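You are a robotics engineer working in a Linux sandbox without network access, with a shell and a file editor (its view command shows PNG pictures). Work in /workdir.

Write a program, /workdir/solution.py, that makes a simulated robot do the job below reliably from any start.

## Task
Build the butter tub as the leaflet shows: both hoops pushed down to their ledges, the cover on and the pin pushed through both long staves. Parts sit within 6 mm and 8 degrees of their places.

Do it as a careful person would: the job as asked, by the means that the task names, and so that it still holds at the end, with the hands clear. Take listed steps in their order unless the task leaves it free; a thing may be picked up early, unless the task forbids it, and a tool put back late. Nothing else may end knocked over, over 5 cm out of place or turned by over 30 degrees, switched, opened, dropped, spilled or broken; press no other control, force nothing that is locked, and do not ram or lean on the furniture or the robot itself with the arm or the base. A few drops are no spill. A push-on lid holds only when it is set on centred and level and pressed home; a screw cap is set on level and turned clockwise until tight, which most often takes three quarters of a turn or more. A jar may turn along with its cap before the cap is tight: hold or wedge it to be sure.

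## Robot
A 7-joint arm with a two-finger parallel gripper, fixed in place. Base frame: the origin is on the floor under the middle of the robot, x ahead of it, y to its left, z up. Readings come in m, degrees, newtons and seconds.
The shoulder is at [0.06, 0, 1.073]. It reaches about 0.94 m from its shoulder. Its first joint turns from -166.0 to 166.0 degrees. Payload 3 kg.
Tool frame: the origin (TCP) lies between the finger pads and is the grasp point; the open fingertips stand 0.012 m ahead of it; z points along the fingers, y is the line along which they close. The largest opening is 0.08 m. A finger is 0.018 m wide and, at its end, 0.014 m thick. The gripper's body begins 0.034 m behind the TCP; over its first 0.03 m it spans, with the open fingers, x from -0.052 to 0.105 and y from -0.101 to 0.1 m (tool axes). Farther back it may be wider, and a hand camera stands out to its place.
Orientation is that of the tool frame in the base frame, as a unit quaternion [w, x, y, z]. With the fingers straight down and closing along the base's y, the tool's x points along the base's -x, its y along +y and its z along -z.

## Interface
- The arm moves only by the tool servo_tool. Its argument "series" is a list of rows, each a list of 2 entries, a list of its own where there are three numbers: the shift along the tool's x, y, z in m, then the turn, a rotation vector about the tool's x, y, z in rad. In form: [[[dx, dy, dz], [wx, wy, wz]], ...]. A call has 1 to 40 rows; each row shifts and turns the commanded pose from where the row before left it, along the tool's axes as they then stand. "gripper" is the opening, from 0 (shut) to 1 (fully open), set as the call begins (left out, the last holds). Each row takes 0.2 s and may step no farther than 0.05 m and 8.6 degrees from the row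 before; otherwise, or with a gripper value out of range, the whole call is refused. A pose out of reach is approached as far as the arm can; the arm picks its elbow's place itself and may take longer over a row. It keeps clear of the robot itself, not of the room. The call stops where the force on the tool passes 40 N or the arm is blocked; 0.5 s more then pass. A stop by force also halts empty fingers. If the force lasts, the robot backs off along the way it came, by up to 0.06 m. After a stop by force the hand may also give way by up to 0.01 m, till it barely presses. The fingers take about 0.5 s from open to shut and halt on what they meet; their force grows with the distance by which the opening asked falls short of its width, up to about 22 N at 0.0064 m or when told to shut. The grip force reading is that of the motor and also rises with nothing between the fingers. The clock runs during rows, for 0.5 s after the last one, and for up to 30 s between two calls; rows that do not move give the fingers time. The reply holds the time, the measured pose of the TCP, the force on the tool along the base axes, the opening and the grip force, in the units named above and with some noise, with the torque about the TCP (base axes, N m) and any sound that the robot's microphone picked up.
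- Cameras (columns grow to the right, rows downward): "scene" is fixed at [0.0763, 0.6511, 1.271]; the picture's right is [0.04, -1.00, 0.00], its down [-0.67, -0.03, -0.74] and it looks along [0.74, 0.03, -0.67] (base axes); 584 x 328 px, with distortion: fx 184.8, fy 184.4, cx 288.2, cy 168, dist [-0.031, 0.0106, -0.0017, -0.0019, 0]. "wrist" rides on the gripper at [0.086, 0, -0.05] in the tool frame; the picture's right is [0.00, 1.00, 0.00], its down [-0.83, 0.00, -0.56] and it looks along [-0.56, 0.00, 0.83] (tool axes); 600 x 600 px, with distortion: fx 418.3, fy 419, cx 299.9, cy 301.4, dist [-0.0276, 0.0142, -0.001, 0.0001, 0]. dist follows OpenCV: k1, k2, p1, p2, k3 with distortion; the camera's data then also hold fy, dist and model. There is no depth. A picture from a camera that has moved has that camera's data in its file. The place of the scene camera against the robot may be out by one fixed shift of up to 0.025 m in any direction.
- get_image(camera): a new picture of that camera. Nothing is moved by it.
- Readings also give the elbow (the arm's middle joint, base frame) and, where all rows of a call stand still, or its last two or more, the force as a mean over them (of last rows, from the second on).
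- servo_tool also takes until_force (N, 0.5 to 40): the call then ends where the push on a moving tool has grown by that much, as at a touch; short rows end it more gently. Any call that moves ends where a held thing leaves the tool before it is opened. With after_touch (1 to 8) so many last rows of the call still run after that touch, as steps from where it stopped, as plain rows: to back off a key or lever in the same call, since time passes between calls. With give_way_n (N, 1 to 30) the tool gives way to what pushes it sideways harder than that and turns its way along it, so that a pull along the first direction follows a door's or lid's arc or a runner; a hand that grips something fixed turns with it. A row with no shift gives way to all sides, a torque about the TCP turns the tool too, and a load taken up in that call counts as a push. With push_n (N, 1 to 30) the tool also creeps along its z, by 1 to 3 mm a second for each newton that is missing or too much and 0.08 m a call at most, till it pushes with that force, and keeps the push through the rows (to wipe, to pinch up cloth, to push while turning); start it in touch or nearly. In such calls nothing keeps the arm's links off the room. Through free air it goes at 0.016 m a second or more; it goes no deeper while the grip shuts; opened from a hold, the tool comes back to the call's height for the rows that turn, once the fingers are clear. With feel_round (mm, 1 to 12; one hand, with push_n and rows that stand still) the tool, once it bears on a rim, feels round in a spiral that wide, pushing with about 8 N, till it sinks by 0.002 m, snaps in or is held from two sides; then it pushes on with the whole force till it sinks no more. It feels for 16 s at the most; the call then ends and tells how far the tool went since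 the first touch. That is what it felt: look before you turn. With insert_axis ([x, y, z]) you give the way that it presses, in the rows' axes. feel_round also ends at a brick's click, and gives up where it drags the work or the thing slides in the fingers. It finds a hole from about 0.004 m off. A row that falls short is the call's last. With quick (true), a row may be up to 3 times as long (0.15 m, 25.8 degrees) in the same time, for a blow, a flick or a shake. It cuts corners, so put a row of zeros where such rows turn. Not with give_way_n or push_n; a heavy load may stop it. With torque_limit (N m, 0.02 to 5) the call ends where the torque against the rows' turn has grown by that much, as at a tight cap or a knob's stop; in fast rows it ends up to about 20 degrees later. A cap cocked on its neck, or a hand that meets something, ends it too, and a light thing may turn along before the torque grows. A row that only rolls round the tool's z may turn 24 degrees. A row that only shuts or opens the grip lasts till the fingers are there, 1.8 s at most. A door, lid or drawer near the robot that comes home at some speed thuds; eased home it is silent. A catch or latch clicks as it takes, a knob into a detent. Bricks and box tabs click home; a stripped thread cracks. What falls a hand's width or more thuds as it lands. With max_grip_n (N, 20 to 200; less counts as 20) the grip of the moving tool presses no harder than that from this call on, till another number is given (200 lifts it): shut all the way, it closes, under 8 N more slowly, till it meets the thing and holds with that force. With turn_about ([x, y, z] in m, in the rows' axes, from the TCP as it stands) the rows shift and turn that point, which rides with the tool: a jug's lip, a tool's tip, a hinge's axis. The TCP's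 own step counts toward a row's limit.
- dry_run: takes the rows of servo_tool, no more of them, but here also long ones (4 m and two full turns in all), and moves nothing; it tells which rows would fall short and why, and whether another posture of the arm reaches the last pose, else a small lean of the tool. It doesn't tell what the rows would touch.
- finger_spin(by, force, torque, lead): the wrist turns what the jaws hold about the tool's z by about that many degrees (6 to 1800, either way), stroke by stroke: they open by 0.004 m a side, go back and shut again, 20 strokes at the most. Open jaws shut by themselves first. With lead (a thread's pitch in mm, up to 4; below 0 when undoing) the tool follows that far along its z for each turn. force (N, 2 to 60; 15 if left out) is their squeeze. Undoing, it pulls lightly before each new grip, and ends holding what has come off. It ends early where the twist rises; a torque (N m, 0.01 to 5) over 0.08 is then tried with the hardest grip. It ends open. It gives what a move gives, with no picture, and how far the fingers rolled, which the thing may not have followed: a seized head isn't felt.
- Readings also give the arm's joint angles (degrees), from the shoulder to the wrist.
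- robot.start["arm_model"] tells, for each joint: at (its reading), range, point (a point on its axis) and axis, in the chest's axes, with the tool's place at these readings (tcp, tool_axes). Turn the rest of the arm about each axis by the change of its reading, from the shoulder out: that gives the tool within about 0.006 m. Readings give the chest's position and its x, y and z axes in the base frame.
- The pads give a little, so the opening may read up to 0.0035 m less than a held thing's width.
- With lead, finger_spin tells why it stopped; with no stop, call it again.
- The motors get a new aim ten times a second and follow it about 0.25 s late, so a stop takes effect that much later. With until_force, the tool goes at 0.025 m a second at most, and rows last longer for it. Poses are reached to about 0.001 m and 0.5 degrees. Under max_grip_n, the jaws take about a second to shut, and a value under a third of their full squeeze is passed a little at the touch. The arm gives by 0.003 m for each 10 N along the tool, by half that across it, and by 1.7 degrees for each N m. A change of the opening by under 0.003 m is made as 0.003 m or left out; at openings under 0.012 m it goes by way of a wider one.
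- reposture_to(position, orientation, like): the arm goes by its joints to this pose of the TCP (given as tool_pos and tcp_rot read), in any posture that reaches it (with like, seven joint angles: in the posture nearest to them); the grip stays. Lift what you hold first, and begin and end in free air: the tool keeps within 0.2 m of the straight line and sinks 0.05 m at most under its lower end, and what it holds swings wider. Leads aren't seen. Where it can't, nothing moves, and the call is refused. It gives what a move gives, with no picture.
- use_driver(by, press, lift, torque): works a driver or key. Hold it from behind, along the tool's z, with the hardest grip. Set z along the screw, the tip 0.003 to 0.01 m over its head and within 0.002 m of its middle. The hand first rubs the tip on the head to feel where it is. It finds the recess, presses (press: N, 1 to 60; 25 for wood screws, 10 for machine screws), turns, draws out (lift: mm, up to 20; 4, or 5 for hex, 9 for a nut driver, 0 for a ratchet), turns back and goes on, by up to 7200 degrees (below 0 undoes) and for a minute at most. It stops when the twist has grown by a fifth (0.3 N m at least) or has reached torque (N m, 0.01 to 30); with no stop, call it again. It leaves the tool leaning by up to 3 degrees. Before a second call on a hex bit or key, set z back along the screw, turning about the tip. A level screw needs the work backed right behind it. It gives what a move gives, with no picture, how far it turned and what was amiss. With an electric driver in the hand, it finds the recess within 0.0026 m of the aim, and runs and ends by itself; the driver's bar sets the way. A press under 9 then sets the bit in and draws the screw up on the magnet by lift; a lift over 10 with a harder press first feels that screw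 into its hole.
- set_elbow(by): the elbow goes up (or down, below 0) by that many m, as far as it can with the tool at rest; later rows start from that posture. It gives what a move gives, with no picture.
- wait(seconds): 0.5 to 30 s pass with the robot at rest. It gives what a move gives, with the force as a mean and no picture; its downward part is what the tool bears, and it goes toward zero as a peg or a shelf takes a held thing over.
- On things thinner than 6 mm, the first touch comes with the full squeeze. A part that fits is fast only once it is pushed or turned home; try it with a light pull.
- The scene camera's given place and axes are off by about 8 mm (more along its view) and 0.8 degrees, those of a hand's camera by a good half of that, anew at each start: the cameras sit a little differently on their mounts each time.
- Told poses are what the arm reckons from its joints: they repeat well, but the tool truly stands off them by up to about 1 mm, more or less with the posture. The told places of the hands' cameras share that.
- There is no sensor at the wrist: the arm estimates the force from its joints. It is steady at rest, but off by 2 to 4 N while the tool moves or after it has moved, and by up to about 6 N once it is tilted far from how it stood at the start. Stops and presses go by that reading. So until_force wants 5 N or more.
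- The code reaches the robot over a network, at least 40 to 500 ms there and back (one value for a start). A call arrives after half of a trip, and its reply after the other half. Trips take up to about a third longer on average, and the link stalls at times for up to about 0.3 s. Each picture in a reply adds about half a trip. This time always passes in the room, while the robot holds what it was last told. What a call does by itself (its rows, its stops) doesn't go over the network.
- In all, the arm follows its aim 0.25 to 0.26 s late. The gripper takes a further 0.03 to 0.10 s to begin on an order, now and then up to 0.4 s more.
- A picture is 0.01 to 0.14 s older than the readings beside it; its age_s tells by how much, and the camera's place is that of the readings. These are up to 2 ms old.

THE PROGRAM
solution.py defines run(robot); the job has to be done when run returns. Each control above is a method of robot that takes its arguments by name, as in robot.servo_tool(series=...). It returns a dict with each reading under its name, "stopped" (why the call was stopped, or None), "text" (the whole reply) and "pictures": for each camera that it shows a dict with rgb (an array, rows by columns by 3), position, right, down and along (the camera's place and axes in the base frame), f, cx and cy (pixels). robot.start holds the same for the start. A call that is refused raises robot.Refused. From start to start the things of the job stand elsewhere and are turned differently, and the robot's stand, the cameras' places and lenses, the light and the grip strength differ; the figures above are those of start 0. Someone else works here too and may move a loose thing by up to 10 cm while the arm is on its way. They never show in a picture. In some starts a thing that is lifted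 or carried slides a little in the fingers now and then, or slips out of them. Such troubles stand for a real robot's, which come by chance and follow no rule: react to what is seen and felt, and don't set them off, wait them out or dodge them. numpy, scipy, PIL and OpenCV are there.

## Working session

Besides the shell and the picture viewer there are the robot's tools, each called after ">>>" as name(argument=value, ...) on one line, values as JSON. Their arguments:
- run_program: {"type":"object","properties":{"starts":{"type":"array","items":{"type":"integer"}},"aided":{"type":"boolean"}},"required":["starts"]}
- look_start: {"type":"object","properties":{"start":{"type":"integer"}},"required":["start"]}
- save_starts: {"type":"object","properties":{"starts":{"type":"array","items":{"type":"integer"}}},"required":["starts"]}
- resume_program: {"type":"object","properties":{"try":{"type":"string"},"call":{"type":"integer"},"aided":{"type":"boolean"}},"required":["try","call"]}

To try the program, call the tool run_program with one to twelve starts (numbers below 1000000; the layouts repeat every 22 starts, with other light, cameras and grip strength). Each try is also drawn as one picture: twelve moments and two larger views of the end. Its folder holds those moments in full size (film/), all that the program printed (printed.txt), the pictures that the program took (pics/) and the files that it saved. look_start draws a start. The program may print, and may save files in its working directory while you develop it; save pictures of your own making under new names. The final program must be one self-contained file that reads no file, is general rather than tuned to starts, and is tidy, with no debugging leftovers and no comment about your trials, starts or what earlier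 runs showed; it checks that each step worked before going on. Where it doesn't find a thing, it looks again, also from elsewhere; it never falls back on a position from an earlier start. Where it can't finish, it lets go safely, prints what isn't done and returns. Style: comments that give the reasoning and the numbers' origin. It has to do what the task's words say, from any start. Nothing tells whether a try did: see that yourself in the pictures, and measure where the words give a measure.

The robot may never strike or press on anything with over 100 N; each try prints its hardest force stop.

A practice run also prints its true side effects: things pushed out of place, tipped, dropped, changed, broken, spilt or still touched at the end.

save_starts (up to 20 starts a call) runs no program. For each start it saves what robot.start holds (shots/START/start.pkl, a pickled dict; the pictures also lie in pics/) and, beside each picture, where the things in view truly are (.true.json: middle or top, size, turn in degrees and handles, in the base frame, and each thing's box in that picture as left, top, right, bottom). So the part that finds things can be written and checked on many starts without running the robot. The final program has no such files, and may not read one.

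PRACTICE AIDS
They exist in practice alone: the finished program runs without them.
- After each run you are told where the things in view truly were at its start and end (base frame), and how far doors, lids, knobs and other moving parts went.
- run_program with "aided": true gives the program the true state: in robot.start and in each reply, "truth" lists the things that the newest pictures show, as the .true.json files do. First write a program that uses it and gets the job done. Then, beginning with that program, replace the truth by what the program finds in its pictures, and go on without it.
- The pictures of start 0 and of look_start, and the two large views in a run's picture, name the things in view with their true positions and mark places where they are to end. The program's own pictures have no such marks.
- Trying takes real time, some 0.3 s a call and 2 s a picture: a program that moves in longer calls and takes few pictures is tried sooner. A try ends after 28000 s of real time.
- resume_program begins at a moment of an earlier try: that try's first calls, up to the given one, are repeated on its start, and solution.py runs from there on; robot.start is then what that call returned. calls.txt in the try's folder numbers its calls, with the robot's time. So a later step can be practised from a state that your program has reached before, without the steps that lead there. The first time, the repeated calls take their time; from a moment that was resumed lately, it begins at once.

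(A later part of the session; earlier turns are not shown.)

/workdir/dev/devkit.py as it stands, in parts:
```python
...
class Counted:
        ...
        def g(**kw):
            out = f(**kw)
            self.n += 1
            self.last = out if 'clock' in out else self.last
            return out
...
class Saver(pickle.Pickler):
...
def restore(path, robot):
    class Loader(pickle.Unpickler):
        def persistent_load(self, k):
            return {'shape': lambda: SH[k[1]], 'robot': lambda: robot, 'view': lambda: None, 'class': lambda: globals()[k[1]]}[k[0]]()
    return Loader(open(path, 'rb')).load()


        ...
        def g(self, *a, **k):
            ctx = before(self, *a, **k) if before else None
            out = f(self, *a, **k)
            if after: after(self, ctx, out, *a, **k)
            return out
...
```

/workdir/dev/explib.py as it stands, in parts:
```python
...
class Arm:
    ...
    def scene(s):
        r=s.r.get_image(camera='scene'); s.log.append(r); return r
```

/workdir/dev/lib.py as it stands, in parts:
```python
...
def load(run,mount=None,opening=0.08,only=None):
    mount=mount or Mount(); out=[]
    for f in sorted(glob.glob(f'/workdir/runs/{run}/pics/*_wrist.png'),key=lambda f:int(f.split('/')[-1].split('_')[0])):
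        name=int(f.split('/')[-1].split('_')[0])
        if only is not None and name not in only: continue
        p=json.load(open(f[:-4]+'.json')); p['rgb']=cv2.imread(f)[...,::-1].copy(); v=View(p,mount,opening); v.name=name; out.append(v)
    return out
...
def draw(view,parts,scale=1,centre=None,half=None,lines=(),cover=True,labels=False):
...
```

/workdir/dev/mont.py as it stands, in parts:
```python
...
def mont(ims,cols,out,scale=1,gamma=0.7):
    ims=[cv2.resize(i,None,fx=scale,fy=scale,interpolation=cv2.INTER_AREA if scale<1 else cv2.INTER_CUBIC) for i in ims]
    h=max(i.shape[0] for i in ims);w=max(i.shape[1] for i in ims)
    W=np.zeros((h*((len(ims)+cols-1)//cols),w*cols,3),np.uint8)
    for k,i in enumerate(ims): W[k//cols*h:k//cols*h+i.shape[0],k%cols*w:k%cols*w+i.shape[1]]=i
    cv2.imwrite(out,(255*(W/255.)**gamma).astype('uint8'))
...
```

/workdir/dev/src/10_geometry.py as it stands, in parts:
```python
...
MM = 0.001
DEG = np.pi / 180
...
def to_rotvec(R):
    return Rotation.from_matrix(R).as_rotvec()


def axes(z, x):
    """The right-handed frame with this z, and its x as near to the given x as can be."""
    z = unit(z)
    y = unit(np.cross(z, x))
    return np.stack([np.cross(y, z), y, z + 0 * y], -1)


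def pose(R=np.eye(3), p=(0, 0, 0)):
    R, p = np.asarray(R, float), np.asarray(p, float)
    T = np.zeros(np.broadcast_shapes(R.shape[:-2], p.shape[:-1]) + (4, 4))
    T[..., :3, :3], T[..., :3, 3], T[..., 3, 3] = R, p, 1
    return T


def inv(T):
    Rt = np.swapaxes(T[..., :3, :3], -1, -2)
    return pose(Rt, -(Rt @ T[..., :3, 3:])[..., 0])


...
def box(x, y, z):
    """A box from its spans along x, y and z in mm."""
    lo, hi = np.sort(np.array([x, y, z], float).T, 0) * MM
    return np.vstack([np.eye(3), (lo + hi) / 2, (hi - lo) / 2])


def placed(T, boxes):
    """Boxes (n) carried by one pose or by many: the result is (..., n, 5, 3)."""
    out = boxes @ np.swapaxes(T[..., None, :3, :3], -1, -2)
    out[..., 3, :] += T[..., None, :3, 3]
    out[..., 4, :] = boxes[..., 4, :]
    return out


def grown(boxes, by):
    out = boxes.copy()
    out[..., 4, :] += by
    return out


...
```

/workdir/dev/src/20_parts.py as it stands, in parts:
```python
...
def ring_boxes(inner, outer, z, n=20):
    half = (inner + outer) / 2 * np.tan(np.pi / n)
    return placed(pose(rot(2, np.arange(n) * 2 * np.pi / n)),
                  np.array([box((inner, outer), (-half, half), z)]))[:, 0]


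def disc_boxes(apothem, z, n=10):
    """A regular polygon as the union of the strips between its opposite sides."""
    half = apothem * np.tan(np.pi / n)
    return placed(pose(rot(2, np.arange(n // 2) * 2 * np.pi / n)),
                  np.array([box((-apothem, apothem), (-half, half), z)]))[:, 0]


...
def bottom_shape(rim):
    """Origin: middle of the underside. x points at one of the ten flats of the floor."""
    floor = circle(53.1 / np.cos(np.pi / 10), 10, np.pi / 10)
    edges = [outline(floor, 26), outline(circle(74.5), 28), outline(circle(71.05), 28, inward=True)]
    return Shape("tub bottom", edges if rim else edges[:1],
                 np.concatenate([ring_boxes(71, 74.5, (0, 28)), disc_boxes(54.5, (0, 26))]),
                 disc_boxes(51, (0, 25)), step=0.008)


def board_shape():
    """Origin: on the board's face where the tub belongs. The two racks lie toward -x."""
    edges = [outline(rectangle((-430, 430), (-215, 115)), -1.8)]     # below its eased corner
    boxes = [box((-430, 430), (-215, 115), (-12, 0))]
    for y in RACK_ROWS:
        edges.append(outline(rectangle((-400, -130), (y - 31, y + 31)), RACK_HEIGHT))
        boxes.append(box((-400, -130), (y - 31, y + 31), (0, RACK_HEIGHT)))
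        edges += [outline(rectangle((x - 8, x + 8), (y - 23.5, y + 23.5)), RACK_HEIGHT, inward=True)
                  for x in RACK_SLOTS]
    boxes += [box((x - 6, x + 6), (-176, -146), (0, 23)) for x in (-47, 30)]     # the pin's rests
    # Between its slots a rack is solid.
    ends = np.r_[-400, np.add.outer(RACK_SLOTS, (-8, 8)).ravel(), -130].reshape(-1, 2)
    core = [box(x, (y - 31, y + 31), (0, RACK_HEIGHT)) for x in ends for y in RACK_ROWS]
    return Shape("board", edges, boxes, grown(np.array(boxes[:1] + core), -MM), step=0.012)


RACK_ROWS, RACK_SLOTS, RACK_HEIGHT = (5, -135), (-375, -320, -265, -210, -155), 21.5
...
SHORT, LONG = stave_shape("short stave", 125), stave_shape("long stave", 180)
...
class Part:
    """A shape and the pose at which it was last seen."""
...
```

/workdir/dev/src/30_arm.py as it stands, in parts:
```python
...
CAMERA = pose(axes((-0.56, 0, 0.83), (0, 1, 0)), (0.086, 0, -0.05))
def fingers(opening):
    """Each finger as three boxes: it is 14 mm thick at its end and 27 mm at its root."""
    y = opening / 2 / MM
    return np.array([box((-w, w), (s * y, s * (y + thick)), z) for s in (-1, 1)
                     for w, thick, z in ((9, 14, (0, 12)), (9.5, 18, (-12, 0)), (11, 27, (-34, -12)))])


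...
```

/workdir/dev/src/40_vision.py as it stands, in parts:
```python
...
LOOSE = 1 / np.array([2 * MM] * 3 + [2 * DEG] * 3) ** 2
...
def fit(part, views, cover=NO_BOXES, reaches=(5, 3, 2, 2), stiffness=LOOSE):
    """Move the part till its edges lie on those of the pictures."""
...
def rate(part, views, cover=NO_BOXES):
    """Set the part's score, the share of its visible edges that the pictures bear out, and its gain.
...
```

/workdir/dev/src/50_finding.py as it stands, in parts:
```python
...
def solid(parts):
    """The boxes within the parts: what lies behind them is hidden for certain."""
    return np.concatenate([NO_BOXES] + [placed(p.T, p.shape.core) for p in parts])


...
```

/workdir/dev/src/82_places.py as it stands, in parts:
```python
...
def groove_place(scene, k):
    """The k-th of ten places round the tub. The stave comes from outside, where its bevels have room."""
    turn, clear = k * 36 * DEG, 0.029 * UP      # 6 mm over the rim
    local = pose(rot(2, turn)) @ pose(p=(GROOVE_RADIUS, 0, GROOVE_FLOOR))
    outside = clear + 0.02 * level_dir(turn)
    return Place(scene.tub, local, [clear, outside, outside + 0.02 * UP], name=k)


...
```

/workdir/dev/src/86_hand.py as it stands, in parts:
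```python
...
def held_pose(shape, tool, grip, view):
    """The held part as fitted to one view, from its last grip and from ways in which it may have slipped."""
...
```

View /workdir/runs/015_start113/film.png

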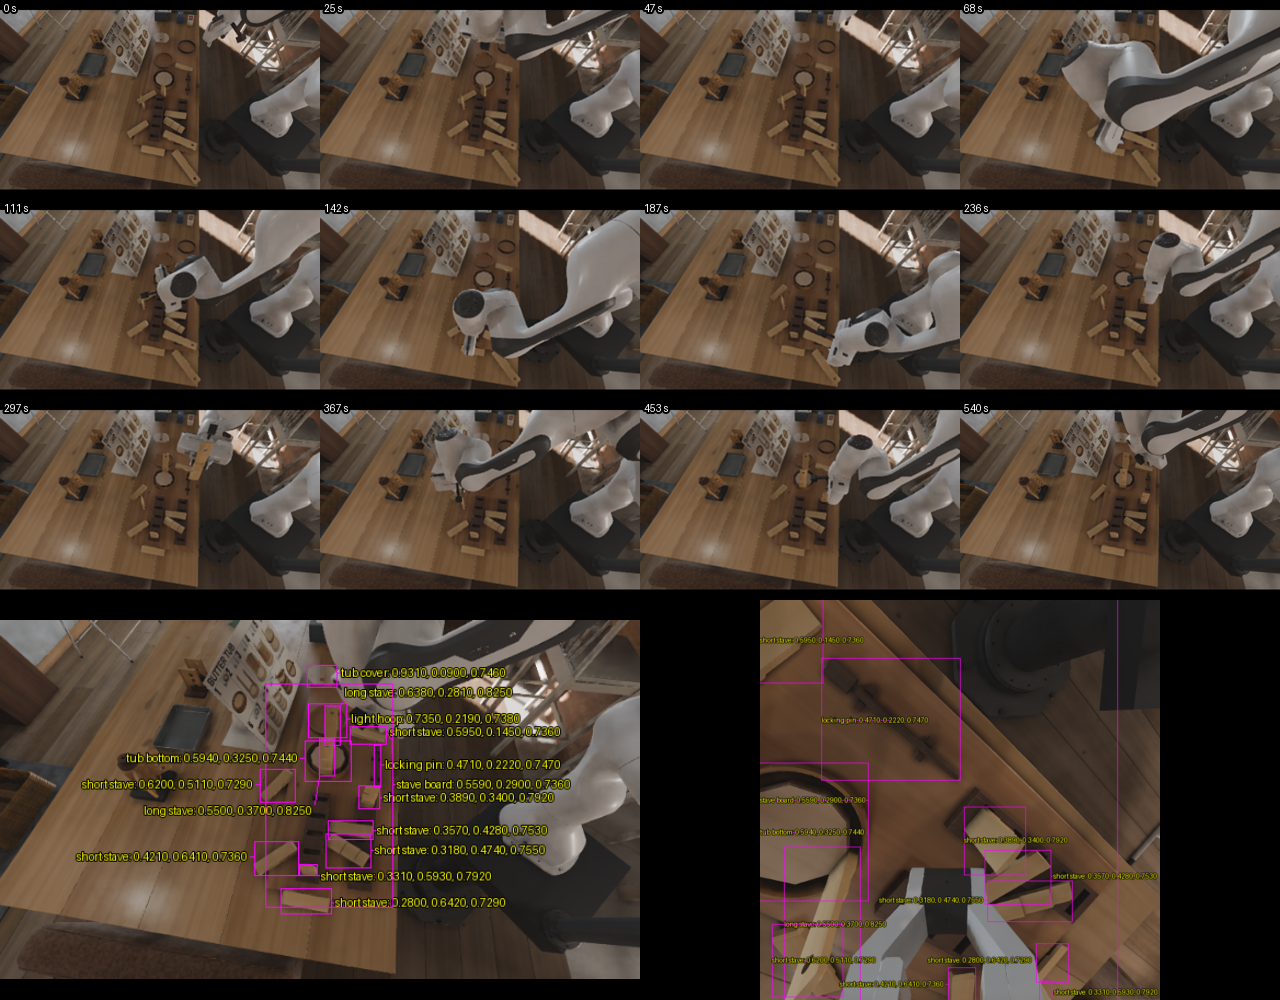

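```bash
cd /workdir/dev; ls ../runs/015_start113/pics | sed -n 30,75p | tr '\n' ' '; cat >> lib.py <<'EOF'
def cp(run,n):
    return restore(f'/workdir/runs/{run}/cp_{n}.pkl',None)
def pic(run,n,mount,opening=0.008):
    return load(run,mount,opening,only=[n])[0]
EOF
cat > t3.py <<'EOF'
from lib import *
r='015_start113'; job=cp(r,88); m=job.arm.mount
ims=[]
for n,shape,z,y,lean in ((182,LONG,171,0,0),(250,LONG,171,0,0),(105,SHORT,116,0,0),(338,SHORT,126,4,-6)):
    v=pic(r,n,m); tool=v.told@inv(CAMERA)
    best=None
    for side in (1,-1):
        way=np.array([0,np.sin(lean*DEG),-np.cos(lean*DEG)])
        G=pose(axes(way,side*np.cross((1,0,0),way)),np.array([4,y,z])*MM)
        p=rate(Part(shape,tool@inv(G)),[v])
        if best is None or p.gain>best.gain: best=p
    p=best; f=held_pose(shape,tool,inv(tool)@p.T,v); g=rate(fit(Part(shape,p.T),[v],reaches=(3,2,2)),[v])
    print(n,p.score,p.gain,'|',g.score,g.gain,((inv(p.T)@g.T)[:3,3]*1e3).round(1),'|',f.score,f.gain,((inv(p.T)@f.T)[:3,3]*1e3).round(1))
    if n in(182,338):
      for q in ([],[p],[f]): ims.append(draw(v,q,2.2)[330:1250,440:860])
mont(ims,6,'/workdir/pics/a.png',1,0.62)
EOF
cat mont.py | head -20; python3 t3.py
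```

```text
052_wrist.png 055_wrist.json 055_wrist.png 059_wrist.json 059_wrist.png 065_wrist.json 065_wrist.png 068_wrist.json 068_wrist.png 072_wrist.json 072_wrist.png 075_wrist.json 075_wrist.png 079_wrist.json 079_wrist.png 082_wrist.json 082_wrist.png 085_wrist.json 085_wrist.png 089_wrist.json 089_wrist.png 092_wrist.json 092_wrist.png 096_wrist.json 096_wrist.png 099_wrist.json 099_wrist.png 103_wrist.json 103_wrist.png 107_wrist.json 107_wrist.png 111_wrist.json 111_wrist.png 115_wrist.json 115_wrist.png 123_wrist.json 123_wrist.png 127_wrist.json 127_wrist.png 137_wrist.json 137_wrist.png 141_wrist.json 141_wrist.png 147_wrist.json 147_wrist.png 157_wrist.json import sys,glob,cv2,numpy as np
def mont(ims,cols,out,scale=1,gamma=0.7):
    ims=[cv2.resize(i,None,fx=scale,fy=scale,interpolation=cv2.INTER_AREA if scale<1 else cv2.INTER_CUBIC) for i in ims]
    h=max(i.shape[0] for i in ims);w=max(i.shape[1] for i in ims)
    W=np.zeros((h*((len(ims)+cols-1)//cols),w*cols,3),np.uint8)
    for k,i in enumerate(ims): W[k//cols*h:k//cols*h+i.shape[0],k%cols*w:k%cols*w+i.shape[1]]=i
    cv2.imwrite(out,(255*(W/255.)**gamma).astype('uint8'))
if __name__=='__main__':
    d,cam,sl,cols,scale=sys.argv[1:6]
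    fs=sorted(glob.glob(f'{d}/pics/*_{cam}.png'),key=lambda f:int(f.split('/')[-1].split('_')[0])); fs=eval('fs['+sl+']'); print(len(fs),[f.split('/')[-1][:4] for f in fs])
    mont([cv2.imread(f) for f in fs],int(cols),sys.argv[6] if len(sys.argv)>6 else '/workdir/pics/a.png',float(scale))Traceback (most recent call last):
  File "/workdir/dev/t3.py", line 5, in <module>
    v=pic(r,n,m); tool=v.told@inv(CAMERA)
  File "/workdir/dev/lib.py", line 78, in pic
    return load(run,mount,opening,only=[n])[0]
           ~~~~~~~~~~~~~~~~~~~~~~~~~~~~~~~~^^^
IndexError: list index out of range
```

```bash
cd /workdir; sed -n '1,8p;86,108p' runs/015_start113/calls.txt | cut -c1-120; wc -l runs/015_start113/calls.txt; ls runs/015_start113/pics/*.png | wc -l;  grep -c get_image runs/015_start113/calls.txt; ls runs/015_start113/pics/*.png | sed 's/.*\///' | tr '\n' ' ' | cut -c1-300; cat runs/015_start113/pics/103_wrist.json
```

```text
1 0.8 s servo_tool
2 0.8 s get_image
3 2.5 s servo_tool
4 4.9 s reposture_to
5 7.3 s reposture_to
6 8.1 s servo_tool
7 8.1 s get_image
8 11.1 s reposture_to
86 86.3 s servo_tool
87 87.0 s servo_tool
88 87.1 s get_image
89 110.7 s servo_tool
90 111.4 s servo_tool
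91 111.5 s get_image
92 116.5 s servo_tool
93 117.2 s servo_tool
94 117.3 s get_image
95 118.9 s servo_tool
96 121.7 s servo_tool
97 122.5 s servo_tool
98 122.5 s get_image
99 123.3 s servo_tool
100 126.3 s servo_tool
101 127.2 s servo_tool
102 128.6 s servo_tool
103 129.7 s servo_tool
104 130.5 s servo_tool
105 130.5 s get_image
106 132.6 s servo_tool
107 133.3 s servo_tool
108 133.4 s get_image
414 runs/015_start113/calls.txt
93
91
000_scene.png 000_wrist.png 002_wrist.png 008_wrist.png 014_wrist.png 018_wrist.png 024_wrist.png 028_wrist.png 031_wrist.png 035_wrist.png 038_wrist.png 042_wrist.png 045_wrist.png 048_wrist.png 052_wrist.png 055_wrist.png 059_wrist.png 065_wrist.png 068_wrist.png 072_wrist.png 075_wrist.png 079_wr
{"position": [0.2395, 0.6802, 1.0393], "right": [0.8604, -0.0059, 0.5096], "down": [-0.2356, -0.8913, 0.3873], "along": [0.452, -0.4533, -0.7683], "f": 418.3, "cx": 299.9, "cy": 301.4, "fy": 419.0, "dist": [-0.0276, 0.0142, -0.001, 0.0001, 0], "model": "radial", "age_s": 0.036}
```

```bash
cd /workdir/dev; python3 - <<'EOF'
s=open('lib.py').read()
s=s[:s.index('def pic(run')]+'''def picmap(run):
    calls=[int(l.split()[0]) for l in open(f'/workdir/runs/{run}/calls.txt') if 'get_image' in l]
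    names=sorted(int(f.split('/')[-1].split('_')[0]) for f in glob.glob(f'/workdir/runs/{run}/pics/*_wrist.png'))
    names=[n for n in names if n>0]
    return dict(zip(calls[::-1],names[::-1]))
def pic(run,n,mount,opening=0.008):
    return load(run,mount,opening,only=[picmap(run)[n]])[0]
'''
open('lib.py','w').write(s)
EOF
python3 t3.py
```

```text
182 0.39333332360829826 86.53819601950713 | 0.7568956760231106 504.0751608747297 [-1.  -0.8  1.9] | 0.760596412844787 510.2309403940777 [-1.1 -1.   2.5]
250 0.5212893450929995 239.10060319500005 | 0.769291635545598 520.8708410829229 [-0.8 -0.6  1.6] | 0.7758398837135967 530.5569460540883 [-0.8 -0.8  2. ]
105 0.552032199125392 221.29638446116059 | 0.7742614221588416 445.56915354530906 [-0.  -0.7 -0.8] | 0.7716506442074587 443.5852126774607 [-0.  -0.6 -0.9]
338 0.1993297905967289 -116.88923714538257 | 0.7195479688819565 402.2913975848131 [-1.9 -0.   1.7] | 0.7210868641158587 403.87052402421534 [-1.9 -0.   1.7]
```

View /workdir/pics/a.png

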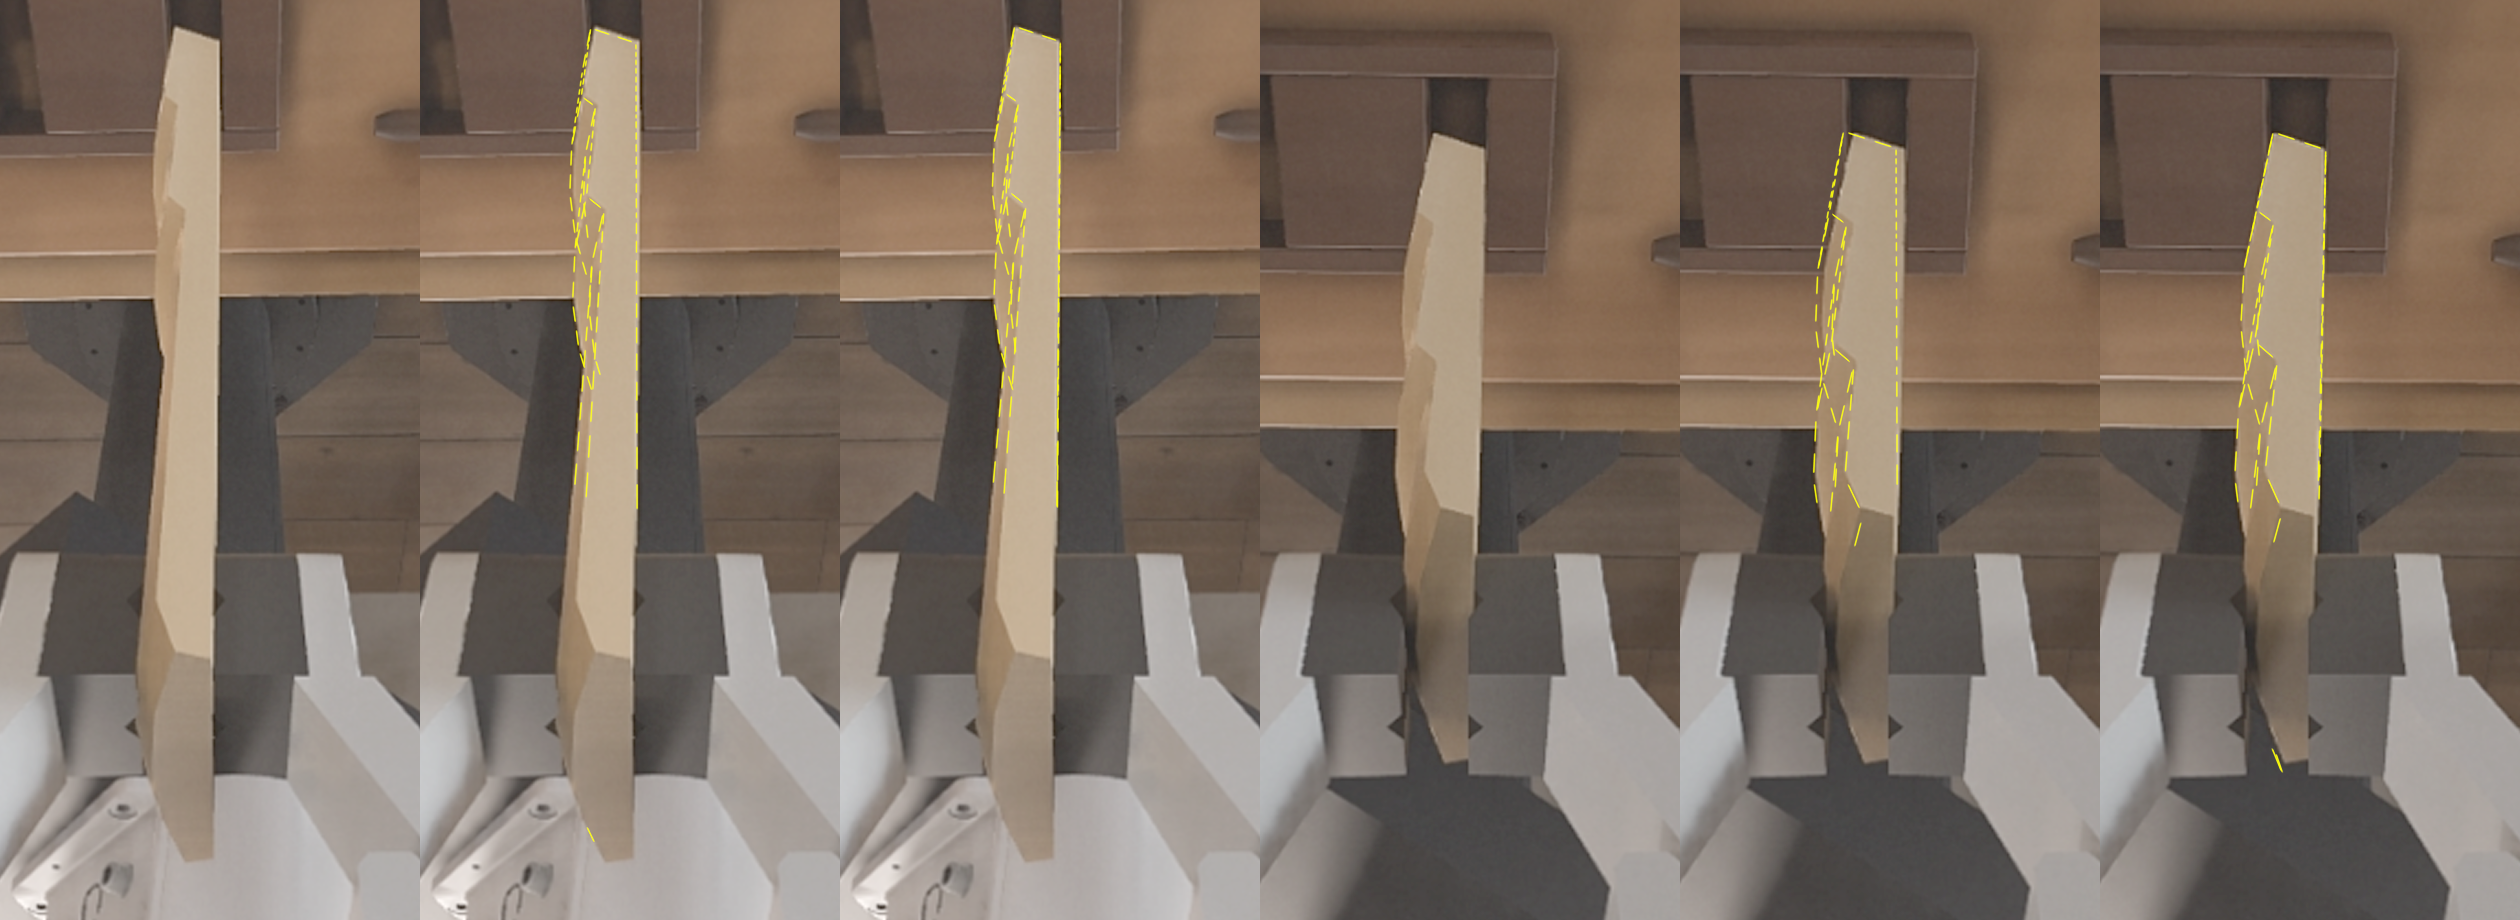

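```bash
cd /workdir/dev; sed -n 254,267p ../runs/015_start113/calls.txt | tr '\n' ';'; cat > t3.py <<'EOF'
from lib import *
r='015_start113'; job=cp(r,267); m=job.arm.mount; scene=job.scene
ims=[]
ns=[n for n in picmap(r) if 256<n<=267]
for n in sorted(ns):
    v=pic(r,n,m,0.013); p=scene.built[5]; q=Part(LONG,groove_place(scene,5).T)
    for parts in ([],[p],[q]): ims.append(draw(v,parts,2,centre=p.middle,half=200))
    print(n,rate(p,[v],solid(scene.parts(p))).score,rate(q,[v],solid(scene.parts(p))).score)
mont(ims,3,'/workdir/pics/a.png',0.7,0.7)
EOF
python3 t3.py
```

```text
254 337.3 s servo_tool;255 341.9 s servo_tool;256 342.8 s servo_tool;257 345.6 s servo_tool;258 346.6 s servo_tool;259 348.1 s reposture_to;260 349.2 s servo_tool;261 350.0 s servo_tool;262 350.0 s get_image;263 351.1 s servo_tool;264 355.0 s reposture_to;265 356.4 s servo_tool;266 357.2 s servo_tool;267 357.2 s get_image;262 0.7229046570659483 0.3310522906776424
267 0.4233949088012703 0.45513389076254324
```

View /workdir/pics/a.png

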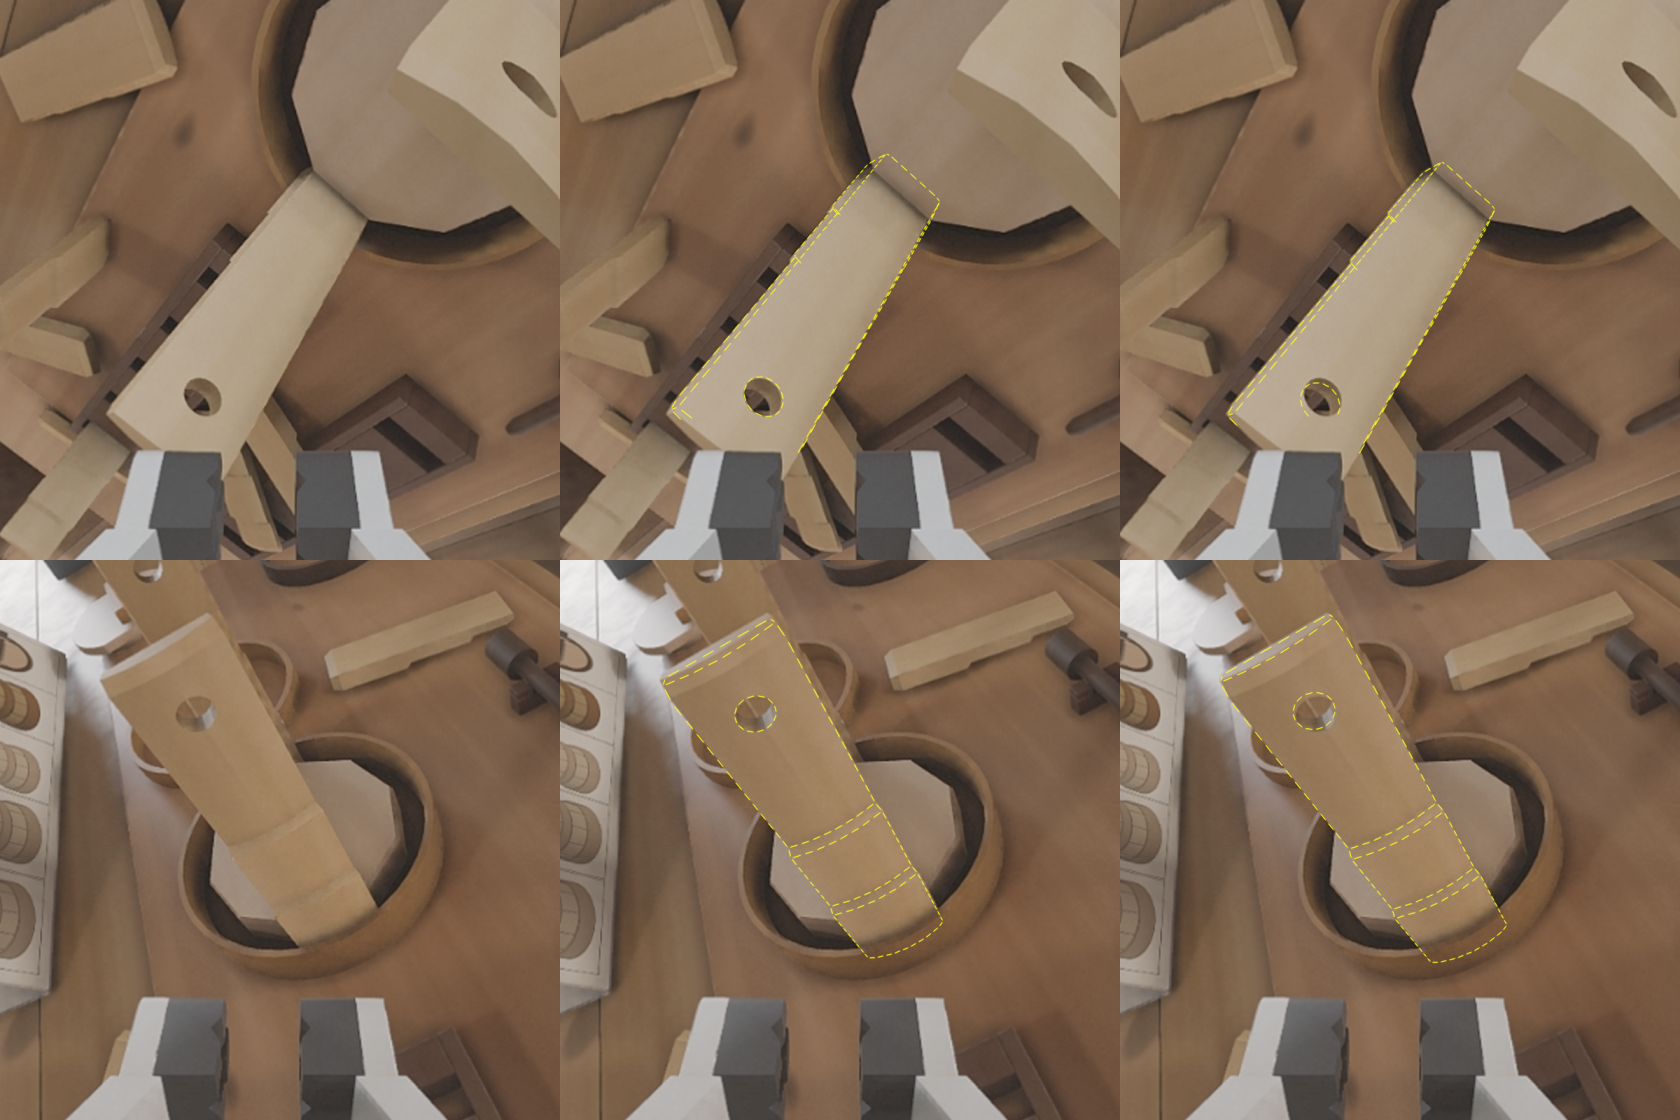

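```bash
cd /workdir/dev; python3 - <<'EOF'
p='src/20_parts.py'; s=open(p).read()
s=s.replace("""                 disc_boxes(51, (0, 25)), step=0.008)""","""                 np.concatenate([ring_boxes(71.3, 73.3, (0, 27)), disc_boxes(52.3, (0, 25))]), step=0.008)""")
s=s.replace("""    core = [box(x, (y - 31, y + 31), (0, RACK_HEIGHT)) for x in ends for y in RACK_ROWS]
""","""    core = [box(x, (y - 31, y + 31), (0, RACK_HEIGHT)) for x in ends for y in RACK_ROWS]
    core += [box((-400, -130), (y + s * 23.5, y + s * 31), (0, RACK_HEIGHT)) for s in (-1, 1) for y in RACK_ROWS]
""")
open(p,'w').write(s)
EOF
cat > t3.py <<'EOF'
from lib import *
r='015_start113'; job=cp(r,88); m=job.arm.mount
ims=[]
for n,shape,z,y,lean in ((182,LONG,171,0,0),(186,LONG,171,0,0),(250,LONG,171,0,0),(253,LONG,171,0,0),(105,SHORT,116,0,0),(108,SHORT,116,0,0),(338,SHORT,126,4,-6),(284,SHORT,126,4,-6)):
    v=pic(r,n,m,None); tool=v.told@inv(CAMERA); cover=placed(tool,grown(fingers(0.008),-0.5*MM))
    best=None
    for side in (1,-1):
        way=np.array([0,np.sin(lean*DEG),-np.cos(lean*DEG)])
        G=pose(axes(way,side*np.cross((1,0,0),way)),np.array([4,y,z])*MM)
        p=rate(fit(Part(shape,tool@inv(G)),[v],cover),[v],cover); p.T=tool@inv(G)
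        if best is None or p.gain>best.gain: best=p
    p=best; out=[]
    for reaches in ((4,3,2,2),(12,8,5,3,2,2)):
        g=rate(fit(Part(shape,p.T),[v],cover,reaches,LOOSE/4),[v],cover); D=inv(p.T)@g.T
        out.append(f'{g.score:.2f} {g.gain:.0f} {(D[:3,3]*1e3).round(1)} {(to_rotvec(D[:3,:3])/DEG).round(1)}')
    print(n,out)
    if n in(182,250,105,338): ims.append(draw(v,[g],2.2)[330:1320,480:800])
mont(ims,6,'/workdir/pics/a.png',1,0.62)
EOF
python3 t3.py
```

```text
182 ['0.71 741 [-1.  -0.3 -0.7] [-0.3  0.5  0.2]', '0.71 742 [-1.  -0.4 -0.7] [-0.3  0.5  0.1]']
186 ['0.75 815 [-1.  -0.2 -0.6] [-0.2  0.4 -0.2]', '0.75 821 [-1.  -0.2 -0.6] [-0.2  0.4 -0.2]']
250 ['0.74 808 [-0.7 -0.1 -0.7] [-0.1  0.4 -0.1]', '0.74 808 [-0.7 -0.1 -0.7] [-0.1  0.4 -0.1]']
253 ['0.76 846 [-0.8 -0.  -0.7] [-0.1  0.4 -0.2]', '0.76 846 [-0.8 -0.  -0.7] [-0.1  0.4 -0.2]']
105 ['0.82 860 [-0.1 -0.8 -0.5] [-0.4  0.2 -0.3]', '0.82 860 [-0.1 -0.8 -0.5] [-0.4  0.2 -0.4]']
108 ['0.81 849 [-0.2 -0.8 -0.5] [-0.4  0.3 -0.3]', '0.81 847 [-0.2 -0.8 -0.5] [-0.4  0.3 -0.3]']
338 ['0.65 514 [-1.9  0.6 -1. ] [ 0.3  1.  -0.5]', '0.65 513 [-1.9  0.6 -1. ] [ 0.3  1.  -0.5]']
284 ['0.67 555 [-0.5 -1.1 -0.6] [-0.3  0.4 -0.9]', '0.67 554 [-0.5 -1.1 -0.6] [-0.3  0.4 -0.9]']
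```

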